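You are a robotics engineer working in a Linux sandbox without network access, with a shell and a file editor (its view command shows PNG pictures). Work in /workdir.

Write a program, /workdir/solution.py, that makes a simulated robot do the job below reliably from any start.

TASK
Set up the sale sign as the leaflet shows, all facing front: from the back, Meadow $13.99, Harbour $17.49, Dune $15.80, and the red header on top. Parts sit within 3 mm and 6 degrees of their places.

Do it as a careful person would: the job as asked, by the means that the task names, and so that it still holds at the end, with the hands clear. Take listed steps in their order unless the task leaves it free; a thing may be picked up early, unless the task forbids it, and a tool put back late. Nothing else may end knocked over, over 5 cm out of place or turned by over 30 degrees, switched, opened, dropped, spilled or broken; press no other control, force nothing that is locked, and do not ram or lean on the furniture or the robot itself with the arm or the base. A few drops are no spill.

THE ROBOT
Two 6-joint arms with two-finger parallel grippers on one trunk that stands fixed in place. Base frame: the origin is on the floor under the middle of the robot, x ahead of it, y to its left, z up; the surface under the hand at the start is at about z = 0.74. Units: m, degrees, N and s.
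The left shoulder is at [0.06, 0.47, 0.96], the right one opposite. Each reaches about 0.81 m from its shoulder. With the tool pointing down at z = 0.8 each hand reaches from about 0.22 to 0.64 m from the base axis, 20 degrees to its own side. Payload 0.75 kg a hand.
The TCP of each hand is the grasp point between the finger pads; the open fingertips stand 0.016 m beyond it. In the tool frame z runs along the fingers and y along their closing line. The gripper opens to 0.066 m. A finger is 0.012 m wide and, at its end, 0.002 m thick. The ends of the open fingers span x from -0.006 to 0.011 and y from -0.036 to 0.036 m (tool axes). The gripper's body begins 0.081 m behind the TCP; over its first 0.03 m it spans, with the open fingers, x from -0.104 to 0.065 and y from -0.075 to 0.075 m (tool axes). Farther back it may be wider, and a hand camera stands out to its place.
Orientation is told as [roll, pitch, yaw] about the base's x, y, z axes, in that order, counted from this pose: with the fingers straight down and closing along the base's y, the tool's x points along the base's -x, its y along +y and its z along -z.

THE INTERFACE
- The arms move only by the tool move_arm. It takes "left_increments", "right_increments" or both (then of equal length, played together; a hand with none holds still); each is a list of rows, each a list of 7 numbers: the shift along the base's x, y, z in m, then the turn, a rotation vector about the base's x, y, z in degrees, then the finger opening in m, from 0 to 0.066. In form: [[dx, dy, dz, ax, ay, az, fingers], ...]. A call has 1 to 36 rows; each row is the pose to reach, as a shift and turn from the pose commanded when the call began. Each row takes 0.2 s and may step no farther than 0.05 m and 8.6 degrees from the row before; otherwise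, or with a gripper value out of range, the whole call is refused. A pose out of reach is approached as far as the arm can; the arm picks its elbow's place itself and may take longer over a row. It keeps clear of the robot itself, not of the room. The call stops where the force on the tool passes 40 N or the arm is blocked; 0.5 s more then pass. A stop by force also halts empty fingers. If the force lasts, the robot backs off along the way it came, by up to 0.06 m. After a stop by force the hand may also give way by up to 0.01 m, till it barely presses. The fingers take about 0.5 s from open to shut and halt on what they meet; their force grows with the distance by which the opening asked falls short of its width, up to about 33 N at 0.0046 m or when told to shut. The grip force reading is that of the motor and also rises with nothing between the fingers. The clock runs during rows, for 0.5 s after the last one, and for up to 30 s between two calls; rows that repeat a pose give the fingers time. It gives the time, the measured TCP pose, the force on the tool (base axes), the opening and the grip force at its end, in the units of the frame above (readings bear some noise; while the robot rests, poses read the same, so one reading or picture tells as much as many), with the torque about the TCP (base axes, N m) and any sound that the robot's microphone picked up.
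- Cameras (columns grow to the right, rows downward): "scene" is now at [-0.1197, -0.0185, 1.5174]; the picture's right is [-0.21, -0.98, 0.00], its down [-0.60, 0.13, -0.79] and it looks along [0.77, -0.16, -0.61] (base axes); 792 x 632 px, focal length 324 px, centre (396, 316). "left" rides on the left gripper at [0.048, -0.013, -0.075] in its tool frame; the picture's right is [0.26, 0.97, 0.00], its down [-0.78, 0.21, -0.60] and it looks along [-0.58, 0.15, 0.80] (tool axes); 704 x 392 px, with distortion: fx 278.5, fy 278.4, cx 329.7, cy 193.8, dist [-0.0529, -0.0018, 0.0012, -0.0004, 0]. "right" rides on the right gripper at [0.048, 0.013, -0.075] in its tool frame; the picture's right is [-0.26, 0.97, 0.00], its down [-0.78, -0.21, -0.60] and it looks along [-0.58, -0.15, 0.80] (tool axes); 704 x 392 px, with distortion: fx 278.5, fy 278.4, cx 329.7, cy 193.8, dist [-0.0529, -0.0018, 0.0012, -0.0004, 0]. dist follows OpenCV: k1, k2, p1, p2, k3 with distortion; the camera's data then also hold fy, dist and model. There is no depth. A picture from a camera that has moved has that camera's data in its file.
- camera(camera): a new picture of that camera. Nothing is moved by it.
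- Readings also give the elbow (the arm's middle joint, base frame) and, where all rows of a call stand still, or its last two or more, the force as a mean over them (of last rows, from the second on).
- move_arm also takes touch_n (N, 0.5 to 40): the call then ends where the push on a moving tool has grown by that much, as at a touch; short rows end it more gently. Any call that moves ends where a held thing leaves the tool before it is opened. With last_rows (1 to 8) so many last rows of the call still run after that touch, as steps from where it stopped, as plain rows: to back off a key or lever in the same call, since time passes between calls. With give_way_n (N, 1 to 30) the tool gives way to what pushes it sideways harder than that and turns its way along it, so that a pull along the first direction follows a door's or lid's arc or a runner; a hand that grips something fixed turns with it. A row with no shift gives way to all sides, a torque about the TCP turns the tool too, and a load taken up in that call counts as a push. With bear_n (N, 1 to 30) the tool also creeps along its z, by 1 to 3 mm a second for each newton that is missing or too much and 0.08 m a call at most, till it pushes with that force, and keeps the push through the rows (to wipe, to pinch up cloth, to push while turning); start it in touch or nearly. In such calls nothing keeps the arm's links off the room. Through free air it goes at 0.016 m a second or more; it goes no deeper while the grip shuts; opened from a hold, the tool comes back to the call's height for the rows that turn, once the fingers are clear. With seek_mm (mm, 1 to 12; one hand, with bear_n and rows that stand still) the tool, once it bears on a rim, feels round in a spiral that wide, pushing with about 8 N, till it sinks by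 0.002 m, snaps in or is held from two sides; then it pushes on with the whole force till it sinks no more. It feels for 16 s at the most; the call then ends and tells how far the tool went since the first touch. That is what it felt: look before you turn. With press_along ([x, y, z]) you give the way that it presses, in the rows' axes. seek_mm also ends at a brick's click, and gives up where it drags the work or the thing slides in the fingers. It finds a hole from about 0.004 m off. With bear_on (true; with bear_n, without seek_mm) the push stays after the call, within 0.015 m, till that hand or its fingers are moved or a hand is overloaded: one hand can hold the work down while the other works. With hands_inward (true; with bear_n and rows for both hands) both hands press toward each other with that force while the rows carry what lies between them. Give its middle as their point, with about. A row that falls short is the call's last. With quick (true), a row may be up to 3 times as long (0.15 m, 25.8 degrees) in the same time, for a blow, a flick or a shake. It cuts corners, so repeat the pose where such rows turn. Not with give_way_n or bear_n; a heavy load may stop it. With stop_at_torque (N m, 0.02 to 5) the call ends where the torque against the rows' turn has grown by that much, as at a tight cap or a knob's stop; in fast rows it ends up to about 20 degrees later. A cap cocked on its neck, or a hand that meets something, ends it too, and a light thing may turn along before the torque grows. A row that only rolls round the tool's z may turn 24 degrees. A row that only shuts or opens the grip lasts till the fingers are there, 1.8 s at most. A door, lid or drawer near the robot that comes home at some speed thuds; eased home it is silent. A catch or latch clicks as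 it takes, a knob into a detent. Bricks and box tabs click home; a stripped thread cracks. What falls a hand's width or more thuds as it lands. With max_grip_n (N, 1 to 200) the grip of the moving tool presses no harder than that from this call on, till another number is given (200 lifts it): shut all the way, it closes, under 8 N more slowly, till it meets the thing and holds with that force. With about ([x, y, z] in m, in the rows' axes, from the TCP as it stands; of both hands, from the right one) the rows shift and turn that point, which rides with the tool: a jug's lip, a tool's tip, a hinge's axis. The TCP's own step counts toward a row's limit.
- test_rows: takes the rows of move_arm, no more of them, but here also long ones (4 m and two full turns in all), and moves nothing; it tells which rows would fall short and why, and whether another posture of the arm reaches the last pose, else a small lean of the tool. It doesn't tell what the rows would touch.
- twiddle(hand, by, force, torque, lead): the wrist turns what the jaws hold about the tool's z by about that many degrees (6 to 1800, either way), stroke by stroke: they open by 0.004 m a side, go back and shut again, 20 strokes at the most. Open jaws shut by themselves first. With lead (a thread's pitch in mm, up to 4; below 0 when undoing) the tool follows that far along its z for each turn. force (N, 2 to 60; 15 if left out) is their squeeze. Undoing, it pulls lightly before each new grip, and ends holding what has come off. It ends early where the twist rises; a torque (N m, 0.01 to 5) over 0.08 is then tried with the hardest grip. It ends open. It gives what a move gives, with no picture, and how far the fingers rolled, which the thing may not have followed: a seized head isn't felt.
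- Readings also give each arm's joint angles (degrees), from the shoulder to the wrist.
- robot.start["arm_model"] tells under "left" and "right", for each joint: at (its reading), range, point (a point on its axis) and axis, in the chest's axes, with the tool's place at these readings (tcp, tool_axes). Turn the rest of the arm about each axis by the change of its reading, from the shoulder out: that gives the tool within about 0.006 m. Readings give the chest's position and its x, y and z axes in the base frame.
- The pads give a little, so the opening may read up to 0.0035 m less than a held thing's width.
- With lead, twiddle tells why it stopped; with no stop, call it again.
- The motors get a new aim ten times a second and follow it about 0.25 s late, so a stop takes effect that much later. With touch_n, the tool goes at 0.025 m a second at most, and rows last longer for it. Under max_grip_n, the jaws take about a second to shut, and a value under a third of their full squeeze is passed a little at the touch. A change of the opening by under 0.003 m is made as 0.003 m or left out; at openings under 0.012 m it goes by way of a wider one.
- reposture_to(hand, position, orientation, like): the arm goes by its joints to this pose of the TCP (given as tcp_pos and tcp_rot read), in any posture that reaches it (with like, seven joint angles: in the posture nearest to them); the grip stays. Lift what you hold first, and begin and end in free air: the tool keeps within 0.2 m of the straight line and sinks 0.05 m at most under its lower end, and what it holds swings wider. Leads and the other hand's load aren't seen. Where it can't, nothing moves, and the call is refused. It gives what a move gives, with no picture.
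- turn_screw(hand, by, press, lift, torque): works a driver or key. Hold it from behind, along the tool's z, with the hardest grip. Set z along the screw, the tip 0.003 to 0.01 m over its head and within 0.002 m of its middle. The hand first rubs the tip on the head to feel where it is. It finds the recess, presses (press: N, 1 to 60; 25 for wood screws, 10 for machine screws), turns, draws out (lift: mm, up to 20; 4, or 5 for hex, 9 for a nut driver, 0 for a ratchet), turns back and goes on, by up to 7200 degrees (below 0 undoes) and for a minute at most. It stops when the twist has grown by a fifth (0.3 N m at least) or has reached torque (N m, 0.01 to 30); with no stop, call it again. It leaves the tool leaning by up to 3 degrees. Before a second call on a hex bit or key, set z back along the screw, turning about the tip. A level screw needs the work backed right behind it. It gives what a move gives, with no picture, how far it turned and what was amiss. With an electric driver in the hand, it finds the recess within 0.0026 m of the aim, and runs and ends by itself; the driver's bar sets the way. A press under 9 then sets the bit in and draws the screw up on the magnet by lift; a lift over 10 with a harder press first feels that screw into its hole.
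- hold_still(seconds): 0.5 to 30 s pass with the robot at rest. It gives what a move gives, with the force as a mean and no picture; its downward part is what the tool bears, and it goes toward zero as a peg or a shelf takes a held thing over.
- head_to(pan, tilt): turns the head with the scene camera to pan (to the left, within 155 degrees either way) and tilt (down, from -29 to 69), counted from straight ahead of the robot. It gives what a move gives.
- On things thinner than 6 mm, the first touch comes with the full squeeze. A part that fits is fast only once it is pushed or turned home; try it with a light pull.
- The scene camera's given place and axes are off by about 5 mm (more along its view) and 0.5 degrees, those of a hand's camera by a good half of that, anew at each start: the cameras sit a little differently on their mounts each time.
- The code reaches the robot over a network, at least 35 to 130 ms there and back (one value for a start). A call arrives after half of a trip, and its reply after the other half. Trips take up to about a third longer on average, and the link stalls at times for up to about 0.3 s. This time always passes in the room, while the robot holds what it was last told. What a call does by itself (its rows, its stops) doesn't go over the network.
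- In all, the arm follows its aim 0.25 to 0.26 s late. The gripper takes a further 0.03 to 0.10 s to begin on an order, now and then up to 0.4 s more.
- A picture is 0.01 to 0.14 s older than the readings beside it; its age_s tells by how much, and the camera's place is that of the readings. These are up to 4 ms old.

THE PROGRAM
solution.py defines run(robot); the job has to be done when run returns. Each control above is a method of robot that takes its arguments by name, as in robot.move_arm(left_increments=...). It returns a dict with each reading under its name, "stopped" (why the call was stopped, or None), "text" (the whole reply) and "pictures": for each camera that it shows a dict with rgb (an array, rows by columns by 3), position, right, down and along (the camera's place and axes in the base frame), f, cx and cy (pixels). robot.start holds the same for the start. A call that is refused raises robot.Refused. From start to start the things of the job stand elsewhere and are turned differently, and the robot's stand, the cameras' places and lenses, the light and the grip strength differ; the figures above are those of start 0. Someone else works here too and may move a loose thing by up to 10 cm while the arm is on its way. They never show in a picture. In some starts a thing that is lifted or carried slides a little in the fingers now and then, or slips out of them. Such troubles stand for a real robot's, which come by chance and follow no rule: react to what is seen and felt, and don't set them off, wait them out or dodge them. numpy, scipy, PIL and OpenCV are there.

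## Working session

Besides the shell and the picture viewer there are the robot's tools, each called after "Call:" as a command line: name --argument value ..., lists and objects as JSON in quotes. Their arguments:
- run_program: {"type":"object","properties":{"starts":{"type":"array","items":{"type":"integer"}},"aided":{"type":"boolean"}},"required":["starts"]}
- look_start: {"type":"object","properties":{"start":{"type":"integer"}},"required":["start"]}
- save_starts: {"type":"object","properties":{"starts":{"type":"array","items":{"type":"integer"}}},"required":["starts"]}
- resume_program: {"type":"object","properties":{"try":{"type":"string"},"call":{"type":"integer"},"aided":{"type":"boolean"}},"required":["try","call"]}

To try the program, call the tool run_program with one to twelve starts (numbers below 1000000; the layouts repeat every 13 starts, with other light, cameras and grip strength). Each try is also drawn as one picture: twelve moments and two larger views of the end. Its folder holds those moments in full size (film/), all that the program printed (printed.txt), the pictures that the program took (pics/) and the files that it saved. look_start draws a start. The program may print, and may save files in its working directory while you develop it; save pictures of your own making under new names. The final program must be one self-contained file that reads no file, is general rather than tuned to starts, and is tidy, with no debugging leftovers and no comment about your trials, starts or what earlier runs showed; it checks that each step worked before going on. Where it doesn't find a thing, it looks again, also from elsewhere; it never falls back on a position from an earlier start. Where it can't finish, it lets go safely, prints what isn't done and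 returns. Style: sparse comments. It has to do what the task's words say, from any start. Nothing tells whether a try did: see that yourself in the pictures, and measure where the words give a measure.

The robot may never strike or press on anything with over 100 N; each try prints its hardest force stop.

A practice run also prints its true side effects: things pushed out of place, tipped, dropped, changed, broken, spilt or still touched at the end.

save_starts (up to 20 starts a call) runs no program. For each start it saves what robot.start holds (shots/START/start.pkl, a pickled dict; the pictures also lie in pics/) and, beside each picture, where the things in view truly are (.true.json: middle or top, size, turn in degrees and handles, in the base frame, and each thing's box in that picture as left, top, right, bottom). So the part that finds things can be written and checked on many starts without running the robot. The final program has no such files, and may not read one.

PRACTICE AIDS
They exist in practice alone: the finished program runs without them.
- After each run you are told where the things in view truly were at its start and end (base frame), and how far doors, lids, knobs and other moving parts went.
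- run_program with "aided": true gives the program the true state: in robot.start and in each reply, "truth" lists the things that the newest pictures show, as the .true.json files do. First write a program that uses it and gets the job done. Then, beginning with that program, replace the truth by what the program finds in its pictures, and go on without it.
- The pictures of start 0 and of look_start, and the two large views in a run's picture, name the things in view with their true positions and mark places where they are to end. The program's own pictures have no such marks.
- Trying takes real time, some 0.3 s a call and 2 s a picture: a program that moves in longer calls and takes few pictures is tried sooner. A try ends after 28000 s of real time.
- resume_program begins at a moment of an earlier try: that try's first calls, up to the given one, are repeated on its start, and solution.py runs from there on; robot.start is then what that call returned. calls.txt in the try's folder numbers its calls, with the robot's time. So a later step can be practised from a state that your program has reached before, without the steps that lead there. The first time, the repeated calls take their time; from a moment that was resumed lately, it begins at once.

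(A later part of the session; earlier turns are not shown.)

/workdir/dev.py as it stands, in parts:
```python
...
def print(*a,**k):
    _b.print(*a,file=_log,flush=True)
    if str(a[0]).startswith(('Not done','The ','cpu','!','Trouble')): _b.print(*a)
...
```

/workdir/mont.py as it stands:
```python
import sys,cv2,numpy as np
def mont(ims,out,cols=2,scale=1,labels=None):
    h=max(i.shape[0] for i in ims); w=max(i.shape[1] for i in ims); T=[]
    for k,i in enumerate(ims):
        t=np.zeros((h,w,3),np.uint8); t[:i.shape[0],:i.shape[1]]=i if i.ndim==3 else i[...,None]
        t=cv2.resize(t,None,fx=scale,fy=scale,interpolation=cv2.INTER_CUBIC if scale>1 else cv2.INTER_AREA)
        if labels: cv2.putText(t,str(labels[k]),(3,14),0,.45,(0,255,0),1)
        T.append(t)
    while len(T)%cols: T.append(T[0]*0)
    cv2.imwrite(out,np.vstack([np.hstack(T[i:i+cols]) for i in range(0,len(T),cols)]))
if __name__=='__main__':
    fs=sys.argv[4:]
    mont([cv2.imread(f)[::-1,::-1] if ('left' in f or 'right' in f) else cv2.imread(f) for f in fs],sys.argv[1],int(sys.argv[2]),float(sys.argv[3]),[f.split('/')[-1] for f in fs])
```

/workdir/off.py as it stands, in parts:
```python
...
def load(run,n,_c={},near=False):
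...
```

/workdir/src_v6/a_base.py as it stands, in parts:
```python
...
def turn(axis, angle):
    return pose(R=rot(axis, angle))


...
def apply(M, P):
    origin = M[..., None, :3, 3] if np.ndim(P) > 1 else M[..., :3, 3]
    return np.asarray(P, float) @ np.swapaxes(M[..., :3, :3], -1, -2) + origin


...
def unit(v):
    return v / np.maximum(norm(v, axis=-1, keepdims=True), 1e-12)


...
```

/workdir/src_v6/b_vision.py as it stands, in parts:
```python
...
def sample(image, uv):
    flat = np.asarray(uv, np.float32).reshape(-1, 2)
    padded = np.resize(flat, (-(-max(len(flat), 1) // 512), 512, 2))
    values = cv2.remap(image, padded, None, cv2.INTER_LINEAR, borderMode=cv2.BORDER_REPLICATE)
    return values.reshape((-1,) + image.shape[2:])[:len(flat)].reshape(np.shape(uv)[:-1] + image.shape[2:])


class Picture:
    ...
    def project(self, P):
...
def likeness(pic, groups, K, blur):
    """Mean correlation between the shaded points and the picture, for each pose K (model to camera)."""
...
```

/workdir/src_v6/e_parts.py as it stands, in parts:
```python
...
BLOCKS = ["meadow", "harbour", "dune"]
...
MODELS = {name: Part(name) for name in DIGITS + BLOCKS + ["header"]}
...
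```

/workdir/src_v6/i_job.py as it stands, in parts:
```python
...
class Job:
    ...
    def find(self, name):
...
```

```bash
cd /workdir; python3 sm.py 027 | grep -A9 "start54" | cut -c1-900; grep -nE "har|=====|Trouble|  --" runs/027_start54/log.txt | awk -F: '$1>0' | sed -n '1,200p' | grep -n "harbour in" 
```

```text
027_start54 ............. |meab@48 T..s..T..I...d. |9b@84 T..I...d.V..................T...I!.T!................................T..I...............s... |9b@347 T..I...d. |3b@367 T..I...d. |1b@385 T..I...d. |harm@404 T..s..T..I!!.T.!T...s..T..I...d. |9m@482 T..I...d. |4m@503 T..I...d. |7m@524 T..I...d. |1m@542 T..I...d. |dunf@560 T..I...d. |0f@580 T..I...d. |8f@601 T..I...d. |5f@623 T..I...d. |1f@642 T..Ixx.d. |H@660 V.T..s.B.V.T..I...dV. ?V.V.V.V.V. |meab@717  |9b@717  |9b@717  |3b@717  |1b@717  |harm@717 T.xIx.xd.V.T.xIx.xd.V.T.xIxxxd.V.T.xIx.xd.V.T.xIx.xd. |9m@824  |4m@824  |7m@824  |1m@824  |dunf@824  |0f@824  |8f@824  |5f@824  |1f@824  |H@824  ?V.V.V.V.V. |meab@834  |9b@834  |9b@834  |3b@834  |1b@834  |harm@834 T.!.T..I...d. |9m@857  |4m@857  |7m@857  |1m@857  |dunf@857  |0f@857  |8f@857  |5f@857  |1f@857  |H@857  ?V.V.V.
     Trouble: stopped in row 2 (left hand): the force on the tool passed its limit at 40 N (the readings are from a
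     Trouble: the 9 is not where it was, or can't be reached.
     Trouble: stopped in row 5 (left hand): the held thing left the tool; the commanded pose is now the measured on
     Trouble: the harbour has left the fingers.
     Trouble: the harbour is not gripped well.
     Trouble: the harbour is not where it was, or can't be reached.
027_start55 .............. |meab@50 T..I...d. |1b@73 T..I...d. |3b@93 T..s..T..I...d. |9b@134 T..s..T..I...d. |9b@172 T..s..T.!.T..s..T..I...d. |harm@233 T..I...d. |1m@252 T..I...d. |7m@270 T..s..T..I...d. |4m@307 T..s..T..I...d. |9m@344 T..s..T..I...d. |dunf@384 T..I...d. |1f@403 T..s..T..I...d. |5f@441 T..s..T..I...d. |8f@483 T...xsx.T..I...d. |0f@526 T..I...d. |H@546 V.T..I.....dV. ?V.V.V.V.
     Trouble: the 9 is not where it was, or can't be reached.
     L122 slip [0.1, 0.5, -0.7, 36.1]->[0.1, 0.4, 1.9, 37.3]
39:153:===== harbour in the middle row c404
129:315:===== harbour in the middle row c717
199:395:===== harbour in the middle row c834
```

```bash
cd /workdir; cat src/b_vision.py | sed -n 1,260p
```

```text
# ---------------------------------------------------------------- pictures

# One finger in the tool frame, y counted from half the opening: its blade and its root.
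BLADE = np.array([[x, y, z] for z, xs, ys in ((15.5, (0, 10), (0, 2.2)), (-42, (-21, 22), (6, 26)))
                  for x in xs for y in ys]) * MM
ROOT = np.array([[x, y, z] for y in (7.6, 27) for x, z in
                 ((22, -42), (-21, -42), (-26, -62), (29, -48), (31, -56), (27, -64), (15, -70))]) * MM


def fingers(points, gap, sides=(1, -1)):
    return [points * [1, s, 1] + [0, s * gap / 2, 0] for s in sides]


def sample(image, uv):
    flat = np.asarray(uv, np.float32).reshape(-1, 2)
    padded = np.resize(flat, (-(-max(len(flat), 1) // 512), 512, 2))
    values = cv2.remap(image, padded, None, cv2.INTER_LINEAR, borderMode=cv2.BORDER_REPLICATE)
    return values.reshape((-1,) + image.shape[2:])[:len(flat)].reshape(np.shape(uv)[:-1] + image.shape[2:])


class Picture:
    def __init__(self, data):
        self.f = np.array([data["f"], data.get("fy", data["f"])])
        self.centre = np.array([data["cx"], data["cy"]])
        self.dist = np.array(data.get("dist", np.zeros(5)), float)
        axes = np.array([data["right"], data["down"], data["along"]]).T
        self.cam = pose(data["position"], Rotation.from_matrix(axes).as_matrix())
        self.rgb = cv2.GaussianBlur(np.asarray(data["rgb"], np.float32), (0, 0), 0.6)
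        self.grey = self.rgb.mean(2)
        self.free = np.zeros(self.grey.shape, np.float32)
        self.free[3:-3, 3:-3] = 1
        self.maps = {}

    def project(self, P):
        z = np.maximum(P[..., 2], 1e-3)
        x, y = P[..., 0] / z, P[..., 1] / z
        k1, k2, p1, p2, _ = self.dist
        r = np.minimum(x * x + y * y, 3.5)
        k = 1 + r * (k1 + k2 * r)
        uv = np.stack([x * k + 2 * p1 * x * y + p2 * (r + 2 * x * x),
                       y * k + 2 * p2 * x * y + p1 * (r + 2 * y * y)], -1)
        return np.clip(uv * self.f + self.centre, -3000, 3000)

    def shows(self, P):
        """Which points, told in the camera's frame, lie in the open part of the picture."""
        return (sample(self.free, self.project(P)) > 0.9) & (P[:, 2] > 0.02)

    def on_level(self, uv, z):
        matrix = np.array([[self.f[0], 0, self.centre[0]], [0, self.f[1], self.centre[1]], [0, 0, 1]])
        xy = cv2.undistortPoints(np.asarray(uv, float).reshape(-1, 1, 2), matrix, self.dist)[:, 0]
        rays = np.c_[xy, np.ones(len(xy))] @ self.cam[:3, :3].T
        return self.cam[:3, 3] + rays * ((z - self.cam[2, 3]) / np.minimum(rays[:, 2:], -1e-3))

    def hide(self, hull, margin=4):
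        """Leave out the pixels of a convex body, given by its corners in the camera's frame."""
        P = np.linspace(hull[:, None], hull[None], 7).reshape(-1, 3)
        P = P[(P[:, 2] > 0.004) & (np.hypot(P[:, 0], P[:, 1]) < 2 * P[:, 2])]
        if len(P):
            outline = cv2.convexHull(self.project(P).round().astype(np.int32))
            cv2.fillConvexPoly(self.free, outline, 0)
            cv2.polylines(self.free, [outline], True, 0, 2 * margin)
            self.maps.clear()

    def inner(self):
        if "inner" not in self.maps:
            self.maps["inner"] = cv2.erode(self.free, np.ones((41, 41)), borderValue=0)
        return self.maps["inner"]

    def feature(self, name, blur=0):
        if (name, blur) not in self.maps:
            if blur:
                weight = cv2.GaussianBlur(self.free, (0, 0), blur) + 1e-6
                self.maps[name, blur] = cv2.GaussianBlur(self.feature(name) * self.free, (0, 0), blur) / weight
            elif name == "light":
                self.maps[name, blur] = np.log(self.grey + 8)
            elif name == "edges":
                slope = np.hypot(*np.gradient(self.feature("light", 1)))
                self.maps[name, blur] = np.clip(slope / (6 * np.median(slope[self.free > 0])) - 0.3, 0, 1)
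            else:
                self.maps[name, blur] = self.colour(name)
        return self.maps[name, blur]

    def colour(self, name):
        """How much each pixel has of a part's colour, from 0 to 1."""
        if "chroma" not in self.maps:
            logs = np.log(cv2.GaussianBlur(self.rgb, (0, 0), 0.8) + 12)
            chroma = np.dstack([logs[..., 0] - logs[..., 1], logs[..., 1] - logs[..., 2]])
            plain = (self.free > 0) & (self.grey > 0.6 * np.percentile(self.grey, 92)) & (norm(chroma, axis=2) < 0.25)
            self.maps["chroma"] = chroma - (np.median(chroma[plain], 0) if plain.any() else 0)
            self.maps["white"] = np.median(self.grey[plain]) if plain.any() else self.grey.max()
        chroma = self.maps["chroma"]
        hue, width, strength, dimmest = COLOURS[name]
        off = (np.arctan2(chroma[..., 1], chroma[..., 0]) / DEG - hue + 180) % 360 - 180
        return (np.clip(2 - 2 * np.abs(off) / width, 0, 1) * np.clip(2 * norm(chroma, axis=2) / strength - 0.7, 0, 1)
                * np.clip(5 * (self.grey / self.maps["white"] / dimmest - 0.8), 0, 1)).astype(np.float32)


# Hue and its half width in degrees, strength, and least brightness against the table.
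COLOURS = {"meadow": (82, 25, 0.5, 0.3), "harbour": (-135, 50, 0.2, 0.25),
           "dune": (-8, 35, 0.2, 0.45), "header": (2, 28, 0.5, 0.12)}


class Model:
    """What a thing looks like, in its own frame: oriented edge points and groups of shaded points."""
    least_facing, play = 0.15, 0
    least_likeness, least_support, clear_margin = 0.5, 0.66, 0.1

    def __init__(self):
        self.edge = np.zeros((0, 3))
        self.along = np.zeros((0, 3))
        self.sides = np.zeros((0, 2, 3))
        self.sign = np.zeros(0)
        self.shades = []

    def add_line(self, a, b, sides, step, sign=0):
        """sign: +1 if the picture is darker to the left of a -> b, as seen from outside."""
        a, b = np.array(a, float), np.array(b, float)
        n = max(1, int(norm(b - a) / step))
        end = 0.5 if sign else 1.0
        self.edge = np.r_[self.edge, a + (b - a) * ((np.arange(n) + end) / (n - 1 + 2 * end))[:, None]]
        self.along = np.r_[self.along, np.tile(unit(b - a), (n, 1))]
        self.sides = np.r_[self.sides, np.tile(np.array(sides, float), (n, 1, 1))]
        self.sign = np.r_[self.sign, np.full(n, sign)]

    def add_outline(self, corners, normal, step, sign=0):
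        for a, b in zip(corners, np.roll(corners, -1, 0)):
            if norm(b - a) > 0.6 * step or not sign:
                self.add_line(a, b, (normal, normal), step, sign)

    def add_shade(self, feature, points, values, normal=None):
        self.shades.append((feature, np.array(points, float), np.array(values, float), normal))

    def hidden(self, points, eye):
        return np.zeros(len(points), bool)

    def edges_from(self, eye):
        """The edge points, and which of them face the eye."""
        return self.edge, np.einsum("nkj,nj->nk", self.sides, unit(eye - self.edge)).max(1) > 0.12

    def shades_from(self, eye):
        return [(feature, P, values) for feature, P, values, normal in self.shades
                if normal is None or unit(eye - P.mean(0)) @ normal > self.least_facing]


def behind_box(points, eye, box, half):
    """Which points a box (its pose, half sizes) hides from the eye."""
    P, e = apply(inv(box), points), apply(inv(box), eye)
    d = e - P
    d[np.abs(d) < 1e-9] = 1e-9
    a, b = (-half - P) / d, (half - P) / d
    near, far = np.minimum(a, b).max(1), np.maximum(a, b).min(1)
    return (near < far) & (far > 0) & (near < 1)


def unseen(model, points, eye, screens):
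    out = model.hidden(points, eye)
    for box, half in screens:
        out = out | behind_box(points, eye, box, half)
    return out


def likeness(pic, groups, K, blur):
    """Mean correlation between the shaded points and the picture, for each pose K (model to camera)."""
    total, count = 0, 0
    for feature, P, values in groups:
        uv = pic.project(apply(K, P))
        w = sample(pic.free, uv)
        seen = sample(pic.feature(feature, blur), uv)
        n = w.sum(-1, keepdims=True) + 1e-6
        a = values - (w * values).sum(-1, keepdims=True) / n
        b = seen - (w * seen).sum(-1, keepdims=True) / n
        r = (w * a * b).sum(-1) / np.sqrt(((w * a * a).sum(-1) + 0.1) * ((w * b * b).sum(-1) + 1e-3 * n[..., 0]))
        total, count = total + r * np.minimum(n[..., 0] / 40, 1), count + 1
    return total / max(count, 1)


def open_groups(model, eye, screens):
    groups = []
    for feature, P, values in model.shades_from(eye):
        keep = ~unseen(model, P, eye, screens)
        if keep.sum() > 10:
            groups.append((feature, P[keep], values[keep]))
    return groups


def search(pic, model, K, cov, screens, rounds=9, n=250):
    """Coarse pose by the cross-entropy method, about K with covariance cov."""
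    groups = open_groups(model, inv(K)[:3, 3], screens)
    if not groups:
        return K
    some = groups[0][1]
    some = some[sample(pic.free, pic.project(apply(K, some))) > 0][::7]
    some = some if len(some) else groups[0][1][::7]
    prior, mean = inv(cov), np.zeros(6)
    cov = cov * 2
    for _ in range(rounds):
        x = np.r_[[mean], RNG.multivariate_normal(mean, cov, n)]
        Ks = K @ twist(x)
        scatter = np.median(pic.project(apply(Ks[:40], some)).std(0))
        blur = int(np.clip(2 ** np.floor(np.log2(scatter / 3 + 1e-6)), 1, model.coarsest))
        score = likeness(pic, groups, Ks, blur) - 0.002 * np.einsum("ni,ij,nj->n", x, prior, x)
        best = x[np.argsort(-score)[:n // 10]]
        mean, cov = best.mean(0), 0.7 * np.cov(best.T) + 0.25 * cov
    return K @ twist(mean)


def find_edges(pic, uv, tangent, sign, reach):
    """The nearest strong edge across each point: its offset in pixels, its strength, the normals."""
    normal = np.c_[-tangent[:, 1], tangent[:, 0]]
    s = np.arange(-reach - 1, reach + 1.01, 0.5)
    wide = np.where(sign == 0, 1.5, 0.5)[:, None, None, None]
    at = (uv[:, None, None] + normal[:, None, None] * s[:, None, None]
          + tangent[:, None, None] * wide * np.arange(-1, 2)[:, None])
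    profile = sample(pic.rgb, at).mean(2)
    slope = profile[:, 2:] - profile[:, :-2]
    g = np.where(sign[:, None] == 0, norm(slope, axis=2) / 3 ** 0.5, slope.mean(2) * sign[:, None])
    s = s[1:-1]
    peak = (g[:, 1:-1] >= g[:, 2:]) & (g[:, 1:-1] > g[:, :-2])
    k = np.argmax(np.sqrt(np.maximum(g[:, 1:-1], 0)) * peak * np.exp(-0.7 * (s[1:-1] / reach) ** 2), 1) + 1
    i = np.arange(len(k))
    a, b, c = g[i, k - 1], g[i, k], g[i, k + 1]
    return s[k] + np.clip(0.25 * (a - c) / np.minimum(a - 2 * b + c, -1e-6), -0.5, 0.5), b * peak[i, k - 1], normal


class Fit:
    def __init__(self, K, info, support, count):
        self.K, self.info, self.support, self.count = K, info, support, count


def track(pic, model, K, cov, screens=(), reaches=(5, 3, 2, 2), anchor=None):
    """Fit the model's edges to the picture. cov is that of the pose `anchor` (K if not given)."""
    anchor, prior = K if anchor is None else anchor, inv(cov)
    steps = twist(np.eye(6) * 1e-5)
    info, support, count = np.zeros((6, 6)), 0, 0
    for reach in reaches:
        eye = inv(K)[:3, 3]
        P, keep = model.edges_from(eye)
        uv = pic.project(apply(K, P))
        keep &= sample(pic.free, uv) > 0.99
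        keep[keep] = ~unseen(model, P[keep], eye, screens)
        count = keep.sum()
        if count < 12:
            return Fit(K, np.zeros((6, 6)), 0, count)
        P, uv = P[keep], uv[keep]
        tangent = unit(pic.project(apply(K, P + 1e-4 * model.along[keep])) - uv)
        offset, strength, normal = find_edges(pic, uv, tangent, model.sign[keep], reach)
        target = uv + normal * offset[:, None]
        trust = np.clip(strength / 5 - 0.2, 0, 1)
        for _ in range(3):
            uv = pic.project(apply(K, P))
            r = ((target - uv) * normal).sum(1)
            J = ((pic.project(apply(K @ steps, P)) - uv) * normal).sum(2).T / 1e-5
            w = trust / (1 + (r / (reach / 4)) ** 2) / (reach / 3) ** 2
            info = J.T @ (J * w[:, None])
            K = K @ twist(np.linalg.solve(info + prior, J.T @ (w * r) - prior @ untwist(inv(anchor) @ K)))
        support = np.mean((np.abs(r) < 0.8 + model.play * pic.f[0] / apply(K, P)[:, 2]) & (trust > 0.1))
    return Fit(K, info, support, count)
```

```bash
cd /workdir; sed -n '153,200p;300,330p' runs/027_start54/log.txt | cut -c1-170; sed -n '22,62p' runs/027_start54/log.txt | cut -c1-170 | head -0; cat off.py
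```

```text
===== harbour in the middle row c404
  -- reach c404
L121 c408 r [hea har] lean1.8 pitch-0.5 z780
L122 c413 r Hhar 0.87/0.83 G[0.6 0.1 0.8] y-0.8 r-0.6 t5.4 gap54.7 [hea] lean3.6 pitch-0.8 z780
  -- set_down c413
L123 c415 r Hhar 0.92/0.85 G[0.1 0.1 1.1] y-0.2 r0.7 t6.5 gap54.7 [dun]
L124 c420 r [dun har]
  -- reach c420
L125 c424 l [dun har]
L126 c430 l Hhar 0.88/0.89 G[-0.2 -0.5  0.8] y-89.4 r0.3 t5.1 gap24.8 [dun]
  -- insert c430
Trouble: stopped in row 5 (left hand): the held thing left the tool; the commanded pose is now the measured one.
Trouble: the harbour has left the fingers.
L127 c435 l [dun har?[0.60.8-0.]0.3]
  -- reach c435
L128 c437 l [har?[0.60.8-0.]0.6]
Trouble: the harbour is not gripped well.
  -- reach c444
L129 c447 l [dun har?[0.60.80.]0.2]
L130 c450 l [har?[0.60.80.]0.4]
L131 c455 l Hhar 0.00/0.00 x [dun]
  -- set_down c455
L132 c458 l Hhar 0.00/0.00 x [dun]
L133 c463 l [dun har]
  -- reach c463
L134 c465 l [dun har]
L135 c471 l Hhar 0.63/0.77 G[-0.3  0.3  0.1] y-90.1 r-0.3 t3.7 gap25.0 [dun]
  -- insert c471
L136 c473 l S0.83/926 Hhar 0.53/0.78 G[ 0.2 -0.2 -0.7] y-89.8 r0.8 t3.2 gap25.0 [] off[ -1.8  -1.   32.8  -5.5 -11.2   0.1]
L137 c475 l S0.81/938 Hhar 0.53/0.88 G[ 0.1 -0.2 -0.7] y-89.9 r1.0 t3.1 gap25.0 [] off[  0.6  -1.6  18.2  -5.  -11.8   0.6]
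L138 c478 l S0.83/775 Hhar 0.64/0.89 G[ 0.  -0.5 -0.9] y-90.0 r0.1 t3.1 gap25.0 [] off[-0.7  0.4  0.9 -0.4 -1.3  0.3]
  -- drop_in c479
L139 c482 l S0.87/1172 [9 har] off[-0.2  0.4 -0.   1.2 -0.1 -0. ]
===== 9 in the middle row c482
  -- reach c482
L140 c485 l [9 2 2]
L141 c491 l H9 0.90/0.88 G[-0.  -0.1  3.8] y0.3 r-0.0 t36.2 gap24.8 [2]
  -- insert c491
L142 c493 l S0.90/516 H9 0.89/0.90 G[ 0.2 -0.   3.7] y0.7 r0.4 t36.5 gap24.8 [] off[ -1.   -2.7  35.5 -12.5 -11.8   0.8]
L143 c495 l S0.91/412 H9 0.88/0.92 G[0.3 0.  3.6] y0.6 r0.5 t36.4 gap24.8 [] off[ -0.3  -2.3  20.  -12.5 -12.    1. ]
L144 c499 l S0.80/604 H9 0.87/0.95 G[ 0.4 -0.1  3.7] y0.1 r-0.2 t36.5 gap24.8 [] off[-0.7  1.4  4.4 -6.9 -3.4  0.6]
  -- drop_in c500
L145 c503 l S0.85/1162 [9 9 9] off[-0.5  0.6 -0.3  0.  -1.6 -0.4]
===== 4 in the middle row c503
  -- reach c503
L146 c505 l [4 5]
L147 c512 l H4 0.92/0.90 G[-8.3 -0.2  1.1] y0.9 r0.1 t28.9 gap24.8 [5]
  -- insert c512
  -- view c707
L206 c709 l S0.89/1871 [hea mea 3 9 1 1] lean0.1 pitch-0.3 z820 off[ 0.2  0.8 -0.4 -0.4 -0.2 -0.3]
  -- view c709
L207 c711 l S0.92/2735 [hea 8 4 5 3 9 7 9 1 0 dun 1 9] lean-0.0 pitch0.2 z818 off[-0.4  1.3 -1.4  0.   0.1 -0.5]
  -- view c711
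L208 c713 l S0.95/1578 [hea 4 3 9 7 1 1] lean0.3 pitch0.3 z818 off[-0.8  0.7 -1.3  0.4 -0.2 -0.3]
  -- view c713
L209 c715 l S0.95/1373 [hea mea 4 9 7 1] lean0.4 pitch0.0 z818 off[-0.7  0.6 -1.5  0.2 -0.1 -1.1]
  -- view c715
L210 c717 l S0.95/1373 [hea mea 4 9 7 1] lean0.4 pitch0.0 z818 off[-0.6  0.5 -1.5  0.2 -0.1 -1.1]
===== meadow in the back row c717
===== 9 in the back row c717
===== 9 in the back row c717
===== 3 in the back row c717
===== 1 in the back row c717
===== harbour in the middle row c717
  -- reach c717
L211 c719 l S0.95/1004 [hea mea 7 1 2 2 har] lean0.9 pitch-0.0 z820 off[-1.1  0.   0.9  0.4  5.1  0.1]
L212 c725 l S0.93/691 Hhar 0.38/0.87 G[-0.3  0.   3.9] y-0.5 r-0.4 t9.9 gap54.7 [hea mea 7 1] lean0.7 pitch-0.2 z820 off[-0.3 -1.  38.6  1.2  2.8  1. ]
  -- insert c725
L213 c727 l S0.92/705 Hhar 0.47/0.86 G[-0.4  0.1  4. ] y-0.8 r-1.1 t9.8 gap54.7 [] off[ -1.   -0.9  29.9  -4.5 -11.7   0.8]
L214 c729 l S0.88/707 Hhar 0.54/0.87 G[-0.4 -0.   4. ] y-0.5 r-0.7 t9.8 gap54.7 [] off[  0.   -2.4  19.4  -5.3 -12.1   0.5]
L215 c732 l S0.88/536 Hhar 0.45/0.91 G[-0.2 -0.   3.8] y-0.8 r-0.7 t10.4 gap54.7 [] off[-1.  -0.1  1.9 -0.7  0.2  0.5]
  -- drop_in c733
L216 c736 l S0.92/1015 [hea mea 7 1 2 2 har] lean0.8 pitch0.1 z820 off[-0.7 -0.5  0.8  0.7  5.3 -0.4]
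  -- view c736
L217 c738 l S0.95/1257 [hea mea 4 9 7 1] lean0.4 pitch0.2 z818
  -- reach c738
L218 c740 l S0.93/1009 [hea mea 7 1 2 2 har] lean1.2 pitch0.1 z820 off[-1.  -0.8  1.2 -0.7  6.8 -1. ]
L219 c746 l S0.93/746 Hhar 0.37/0.92 G[-2.  -0.1  3.8] y-0.5 r-0.9 t8.0 gap54.9 [hea mea 7 1] lean0.8 pitch-0.0 z820 off[-0.2  0.3 38.6  0.8  2.8 -0.1]
  -- insert c746
from core import *
import pickle,json,glob,time
from mont import mont
np.set_printoptions(precision=2,suppress=True,linewidth=200); U=np.r_[[1e3]*3,[1/DEG]*3]
def load(run,n,_c={},near=False):
    if run not in _c:
        _c[run]=D=pickle.load(open(f'runs/{run}/dev.pkl','rb')); fs=sorted((f[:-4] for f in glob.glob(f'runs/{run}/pics/*.png')),key=lambda f:int(f.split('/')[-1].split('_')[0]))
        cams=[int(l.split()[0]) for l in open(f'runs/{run}/calls.txt') if 'camera' in l]; by=dict(zip(cams[::-1],fs[::-1])); last=[c for c in cams if 'scene' not in by.get(c,'scene')][-1]
        D['files']=[by[p['call']+last-D['pics'][-1]['call']] for p in D['pics']]
    r=_c[run]['pics'][n]; f=_c[run]['files'][n]; assert r['hand'] in f; d=json.load(open(f+'.json')); d['rgb']=cv2.imread(f+'.png')[...,::-1]
    pic=Picture(d); pic.r=r; pic.cam=corrected(r['hand'],r['q'],r['errors'])@r['mount']; pic.raw=d['rgb']
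    sides=[-1 if r['hand']=='left' else 1] if near else (1,-1)
    for hull in fingers(BLADE,r['gap'],sides)+fingers(ROOT,r['gap'],sides): pic.hide(apply(inv(r['mount']),hull))
    return pic
def count(run): return len(pickle.load(open(f'runs/{run}/dev.pkl','rb'))['pics'])
def face(pic,K,half,which,res=.125,pad=2):
    hx,hy,hz=half/MM
    if which=='top': a,b=np.meshgrid(np.arange(hy+pad,-hy-pad-.01,-res),np.arange(hx+pad,-hx-pad-.01,-res)); P=np.dstack([b,a,a*0+hz])
    else: a,b=np.meshgrid(np.arange(hy+pad,-hy-pad-.01,-res),np.arange(hz+pad,-hz-pad-.01,-res)); P=np.dstack([a*0-hx,a,b])
    return sample(pic.rgb,pic.project(apply(K,P.reshape(-1,3)*MM))).reshape(P.shape)
def only(m,keep):
    import copy
    o=copy.copy(m); o.edges_from=lambda eye:(lambda P,k:(P,k&keep))(*m.edges_from(eye)); return o
```

```bash
cd /workdir; cat mont.py; cd runs/027_start54; python3 -c "
import cv2,numpy as np
ims=[cv2.imread('L%03d.jpg'%n) for n in (133,134,135,139,209,211)]
cv2.imwrite('/tmp/m.png',np.vstack([np.hstack(ims[i:i+2]) for i in (0,2,4)]))"
```

```text
import sys,cv2,numpy as np
def mont(ims,out,cols=2,scale=1,labels=None):
    h=max(i.shape[0] for i in ims); w=max(i.shape[1] for i in ims); T=[]
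    for k,i in enumerate(ims):
        t=np.zeros((h,w,3),np.uint8); t[:i.shape[0],:i.shape[1]]=i if i.ndim==3 else i[...,None]
        t=cv2.resize(t,None,fx=scale,fy=scale,interpolation=cv2.INTER_CUBIC if scale>1 else cv2.INTER_AREA)
        if labels: cv2.putText(t,str(labels[k]),(3,14),0,.45,(0,255,0),1)
        T.append(t)
    while len(T)%cols: T.append(T[0]*0)
    cv2.imwrite(out,np.vstack([np.hstack(T[i:i+cols]) for i in range(0,len(T),cols)]))
if __name__=='__main__':
    fs=sys.argv[4:]
    mont([cv2.imread(f)[::-1,::-1] if ('left' in f or 'right' in f) else cv2.imread(f) for f in fs],sys.argv[1],int(sys.argv[2]),float(sys.argv[3]),[f.split('/')[-1] for f in fs])
```

View /tmp/m.png

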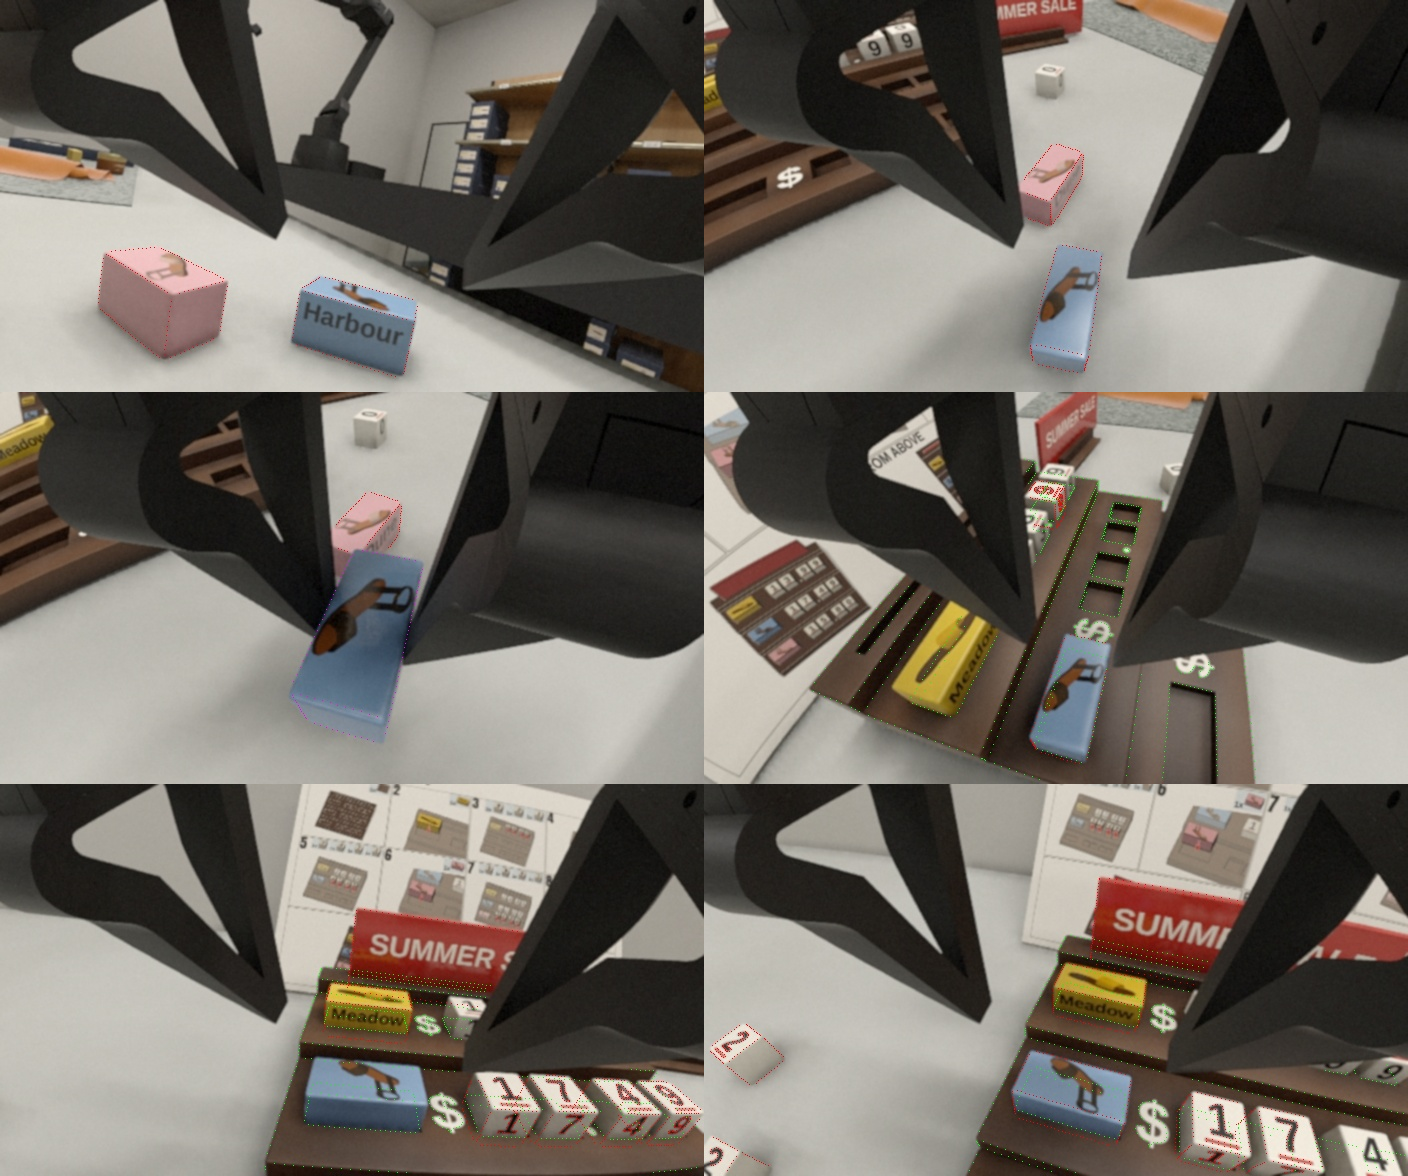

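```bash
cd /workdir; cat > t_turn.py <<'E'
from off import *
import sys
def ev(pic,name,K):
    total=0
    for feature,P,values,normal in MODELS[name].shades:
        facing=unit(inv(K)[:,:3,3]-P.mean(0))@normal>0.25
        in_view=sample(pic.free,pic.project(apply(K,P))).mean(1)>0.7
        total=total+facing*in_view*(likeness(pic,[(feature,P,values)],K,1)-0.4)
    return total
H=turn(2,np.array([0,np.pi])); out=[]
for run in sys.argv[1:]:
    L=[l for l in open(f'runs/{run}/log.txt') if l.startswith('L')]
    for n,l in enumerate(L):
        seen=l[l.rfind(' [',0,l.find(' lean') if ' lean' in l else (l.find(' off') if ' off' in l else None)):]
        names=[b for b in BLOCKS if (b[:3]+' ' in seen or b[:3]+']' in seen or ' H'+b[:3] in l)]
        if not names: continue
        pic=load(run,n)
        for name in names:
            held=pic.r['held'] and pic.r['held'][0]==name
            M=inv(pic.r['mount'])@pic.r['held'][1] if held else [inv(pic.cam)@P for nm,P in pic.r['things'] if nm==name][0]
            e=ev(pic,name,M@H); out.append(e[1]-e[0])
            if e[1]-e[0]>0.05: print(run,n,name,'held' if held else '',e)
print(len(out),np.percentile(out,[1,10,50,90,99]))
E
time python3 t_turn.py 027_start54 027_start53 027_start55 027_start62 027_start57 027_start60
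```

```text
027_start54 133 harbour  [-0.1   0.68]
027_start54 134 harbour  [-0.08  0.44]
027_start54 135 harbour held [-0.02  0.44]
027_start54 136 harbour held [-0.21  0.06]
027_start54 137 harbour held [-0.23 -0.01]
027_start54 138 harbour held [0.04 0.45]
027_start54 139 harbour  [-0.12  0.53]
027_start54 211 harbour  [-0.11  0.51]
027_start54 212 harbour held [-0.58  0.47]
027_start54 213 harbour held [-0.28  0.38]
027_start54 214 harbour held [-0.07  0.39]
027_start54 215 harbour held [-0.32  0.46]
027_start54 216 harbour  [-0.09  0.51]
027_start54 218 harbour  [-0.12  0.52]
027_start54 219 harbour held [-0.64  0.5 ]
027_start54 220 harbour held [-0.36  0.42]
027_start54 221 harbour held [-0.12  0.43]
027_start54 222 harbour held [-0.35  0.48]
027_start54 224 harbour  [0.03 0.35]
027_start54 225 harbour  [-0.06  0.51]
027_start54 226 meadow  [-0.02  0.13]
027_start54 226 harbour held [-0.67  0.51]
027_start54 227 harbour held [-0.56  0.53]
027_start54 228 harbour held [-0.28  0.5 ]
027_start54 229 harbour held [-0.55  0.46]
027_start54 232 harbour  [-0.1   0.52]
027_start54 233 harbour held [-0.51  0.47]
027_start54 234 harbour held [-0.32  0.37]
027_start54 235 harbour held [-0.06  0.37]
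027_start54 236 harbour held [-0.3   0.46]
027_start54 237 harbour  [-0.13  0.51]
027_start54 239 harbour  [-0.12  0.51]
027_start54 240 harbour held [-0.6   0.48]
027_start54 241 harbour held [-0.29  0.36]
027_start54 242 harbour held [-0.12  0.37]
027_start54 243 harbour held [-0.33  0.45]
027_start54 244 harbour  [-0.16  0.56]
027_start62 101 dune held [-0.39 -0.07]
425 [-1.44 -1.13 -0.73  0.    1.04]
real	0m8.186s
user	0m7.030s
sys	0m0.182s
```

```bash
cd /workdir; grep -n -A3 "^L2[4-9] \|^L4[5-9] \|^L5[0-2] " runs/027_start54/log.txt | cut -c1-180 | grep -v "^--" | awk '!s[$0]++' | head -40; grep -n "Trouble" runs/027_start54/printed.txt | head -3
```

```text
33:L24 c92 l S0.86/357 H9 0.88/0.92 G[-4.4 -0.2  6.6] y-0.1 r0.2 t41.0 gap24.8 [9 2]
34-  -- insert c92
35:L25 c94 l S0.92/465 H9 0.86/0.85 G[-4.  -0.1  6.4] y0.4 r0.5 t41.2 gap24.8 [] off[ -0.9  -0.3  37.9 -18.9 -11.4   1.2]
36:L26 c96 l S0.86/356 H9 0.87/0.90 G[-4.1 -0.1  6.5] y0.4 r0.8 t41.2 gap24.8 [] off[  0.1   1.8  20.7 -18.5 -11.8   2. ]
37:L27 c99 l S0.77/218 H9 0.81/0.89 G[-3.8 -0.1  6.4] y0.1 r0.6 t41.3 gap24.8 [] off[ -1.3   3.2   7.4 -18.2  -6.3   0.9]
38-  -- drop_in c100
39:L28 c103 l S0.93/666 [hea 0] lean0.0 pitch0.2 z781
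40-  -- view c103
41:L29 c105 l S0.91/659 [hea 0] lean-0.0 pitch0.3 z781
42-L30 c107 l []
43-L31 c111 r [hea 1 0] lean0.3 pitch-0.1 z781
44-L32 c115 l S0.78/232 [3]
57:L45 c157 l [8 5 3 1]
58:L46 c159 l S0.99/1252 [9 7 1 dun] off[ -1.8   3.5   4.5 -15.4  -1.9  -0.6]
59-  -- reach c159
60:L47 c161 l S0.90/731 [hea mea 9] lean-0.1 pitch0.2 z781 off[  1.1   2.3   2.2 -16.4  -2.2  -0.4]
61:L48 c163 l S0.89/644 [hea mea 9] lean0.1 pitch-0.1 z781 off[  0.4   2.2   2.6 -16.4  -1.8  -0.1]
62:L49 c169 l S0.80/239 H9 0.87/0.91 G[-5.9 -0.1  6.4] y-2.7 r2.3 t37.0 gap25.4 [hea] lean0.1 pitch-0.1 z780 off[ -1.4   2.3   6.2 -18.3  -5.1  -4.6]
63-  -- insert c169
64-Trouble: stopped in row 2 (left hand): the force on the tool passed its limit at 40 N (the readings are from after the stop); the commanded pose is now the measured one.
65:L50 c175 l S0.87/705 [hea mea 9] lean0.5 pitch-0.2 z781 off[  0.2   1.1   2.8 -25.1  -1.8  -0.4]
66-  -- reach c175
67-Trouble: the 9 is not where it was, or can't be reached.
68:L51 c177 l S0.91/1198 []
69:L52 c181 r S0.89/819 [hea har] lean0.3 pitch-0.1 z781
70-L53 c185 l S0.89/654 [mea 4]
71-L54 c187 l S0.96/904 [0 dun]
72-L55 c191 r S0.87/339 [hea har] lean0.1 pitch-0.1 z781
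1:Trouble: stopped in row 2 (left hand): the force on the tool passed its limit at 40 N (the readings are from after the stop); the commanded pose is now the measured one.
2:Trouble: the 9 is not where it was, or can't be reached.
3:Trouble: stopped in row 5 (left hand): the held thing left the tool; the commanded pose is now the measured one.
```

```bash
cd /workdir; sed -n '100,135p' runs/027_start54/log.txt | cut -c1-170; cd runs/027_start54; python3 -c "
import cv2,numpy as np
ims=[cv2.imread('L%03d.jpg'%n) for n in (27,28,29,48,49,50)]
cv2.imwrite('/tmp/m.png',np.vstack([np.hstack(ims[i:i+2]) for i in (0,2,4)]))"
```

```text
  -- reach c277
L83 c281 l [9 1 2 2 1]
L84 c288 l H9 0.88/0.92 G[-3.8 -0.2  6.8] y0.1 r1.0 t41.9 gap25.0 [7 1 2 1]
  -- insert c288
L85 c290 l S0.84/500 H9 0.80/0.82 G[-3.3 -0.1  8.1] y0.8 r0.3 t45.5 gap24.8 [] off[  2.1  -1.3  36.  -17.5  -9.1   0.9]
L86 c292 l S0.86/498 H9 0.82/0.88 G[-3.6 -0.1  8.2] y0.7 r0.2 t45.4 gap24.8 [] off[  5.3   0.1  36.  -18.5 -13.5   1.9]
L87 c296 l S0.84/408 H9 0.79/0.82 G[-3.3 -0.1  7.9] y0.7 r-0.1 t46.1 gap24.8 [] off[  4.2  -0.6  31.2 -19.1  -7.6  -0. ]
L88 c300 l S0.82/562 H9 0.77/0.83 G[-3.3 -0.1  8.5] y0.5 r0.2 t47.7 gap24.8 [] off[  2.1   0.9  37.2 -15.9 -10.5   1.7]
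L89 c302 l S0.83/525 H9 0.78/0.85 G[-3.2 -0.1  8.5] y0.6 r0.2 t47.8 gap24.8 [] off[  2.7  -1.1  31.4 -15.5 -12.5   1. ]
L90 c306 l S0.86/476 H9 0.77/0.81 G[-3.3 -0.1  8.5] y0.5 r0.1 t47.8 gap24.8 [] off[  3.2  -1.9  30.8 -16.6  -7.   -0.1]
L91 c310 l S0.85/547 H9 0.77/0.83 G[-3.4 -0.1  8.5] y0.5 r0.2 t47.8 gap24.8 [] off[  1.    2.2  33.3 -15.2 -11.5   1.9]
L92 c312 l S0.84/522 H9 0.78/0.84 G[-3.3 -0.1  8.5] y0.6 r0.2 t47.8 gap24.8 [] off[  3.4  -1.1  31.4 -15.7 -12.8   1.2]
L93 c316 l S0.84/482 H9 0.77/0.79 G[-3.3 -0.1  8.5] y0.6 r0.2 t47.7 gap24.8 [] off[  3.   -3.1  30.9 -16.7  -7.3  -0.6]
L94 c320 l S0.87/552 H9 0.77/0.83 G[-3.5 -0.1  8.5] y0.5 r0.2 t47.8 gap24.8 [] off[  0.6   1.4  33.1 -15.  -11.6   1.8]
L95 c322 l S0.84/539 H9 0.78/0.87 G[-3.4 -0.1  8.5] y0.5 r0.1 t47.8 gap24.8 [] off[  2.   -0.5  31.2 -14.8 -12.8   1.5]
L96 c326 l S0.84/486 H9 0.76/0.82 G[-3.2 -0.1  8.4] y0.4 r0.1 t48.0 gap24.8 [] off[  3.9  -2.1  30.9 -16.5  -6.9  -0.3]
L97 c330 l S0.85/564 H9 0.77/0.88 G[-3.6 -0.1  8.5] y0.6 r0.1 t47.9 gap24.8 [] off[  0.4   1.2  33.6 -14.9 -11.6   1.5]
L98 c332 l S0.86/525 H9 0.78/0.85 G[-3.3 -0.1  8.4] y0.4 r0.0 t48.0 gap24.8 [] off[  2.7  -1.2  31.6 -15.6 -12.7   1.5]
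L99 c336 l S0.85/484 H9 0.77/0.83 G[-3.3 -0.1  8.4] y0.5 r0.0 t48.1 gap24.8 [] off[  3.2  -2.2  30.8 -16.5  -7.   -0.4]
  -- set_down c338
L100 c340 l H9 0.87/0.93 G[-3.7 -0.2  8.5] y0.3 r-0.3 t48.0 gap24.8 []
L101 c345 l [9]
L102 c347 l S0.95/1302 [0 9] off[-0.2 -0.2  0.3 -0.5 -2.3 -0.8]
===== 9 in the back row c347
  -- reach c347
L103 c349 l [9]
L104 c355 l H9 0.91/0.94 G[-1.5 -0.2  3.5] y0.4 r0.4 t41.5 gap24.8 []
  -- insert c355
L105 c357 l S0.78/729 H9 0.88/0.89 G[-1.1 -0.   3.4] y0.6 r0.5 t41.3 gap24.8 [] off[ -1.7  -0.3  35.9 -12.3 -11.7   1.4]
L106 c359 l S0.80/548 H9 0.87/0.88 G[-1.2 -0.   3.4] y0.9 r0.7 t41.3 gap24.8 [] off[ -0.5  -0.3  19.3 -12.5 -11.7   1. ]
L107 c363 l S0.78/462 H9 0.83/0.85 G[-0.7  0.   3.2] y0.5 r0.4 t41.6 gap24.8 [] off[ -1.1   2.1   6.4 -11.1  -4.1   0.6]
  -- drop_in c364
L108 c367 l S0.86/910 [hea mea 9 9] lean0.6 pitch-0.2 z781 off[-0.5  0.7 -0.3  0.1 -1.4 -0. ]
===== 3 in the back row c367
  -- reach c367
L109 c369 l [3]
```

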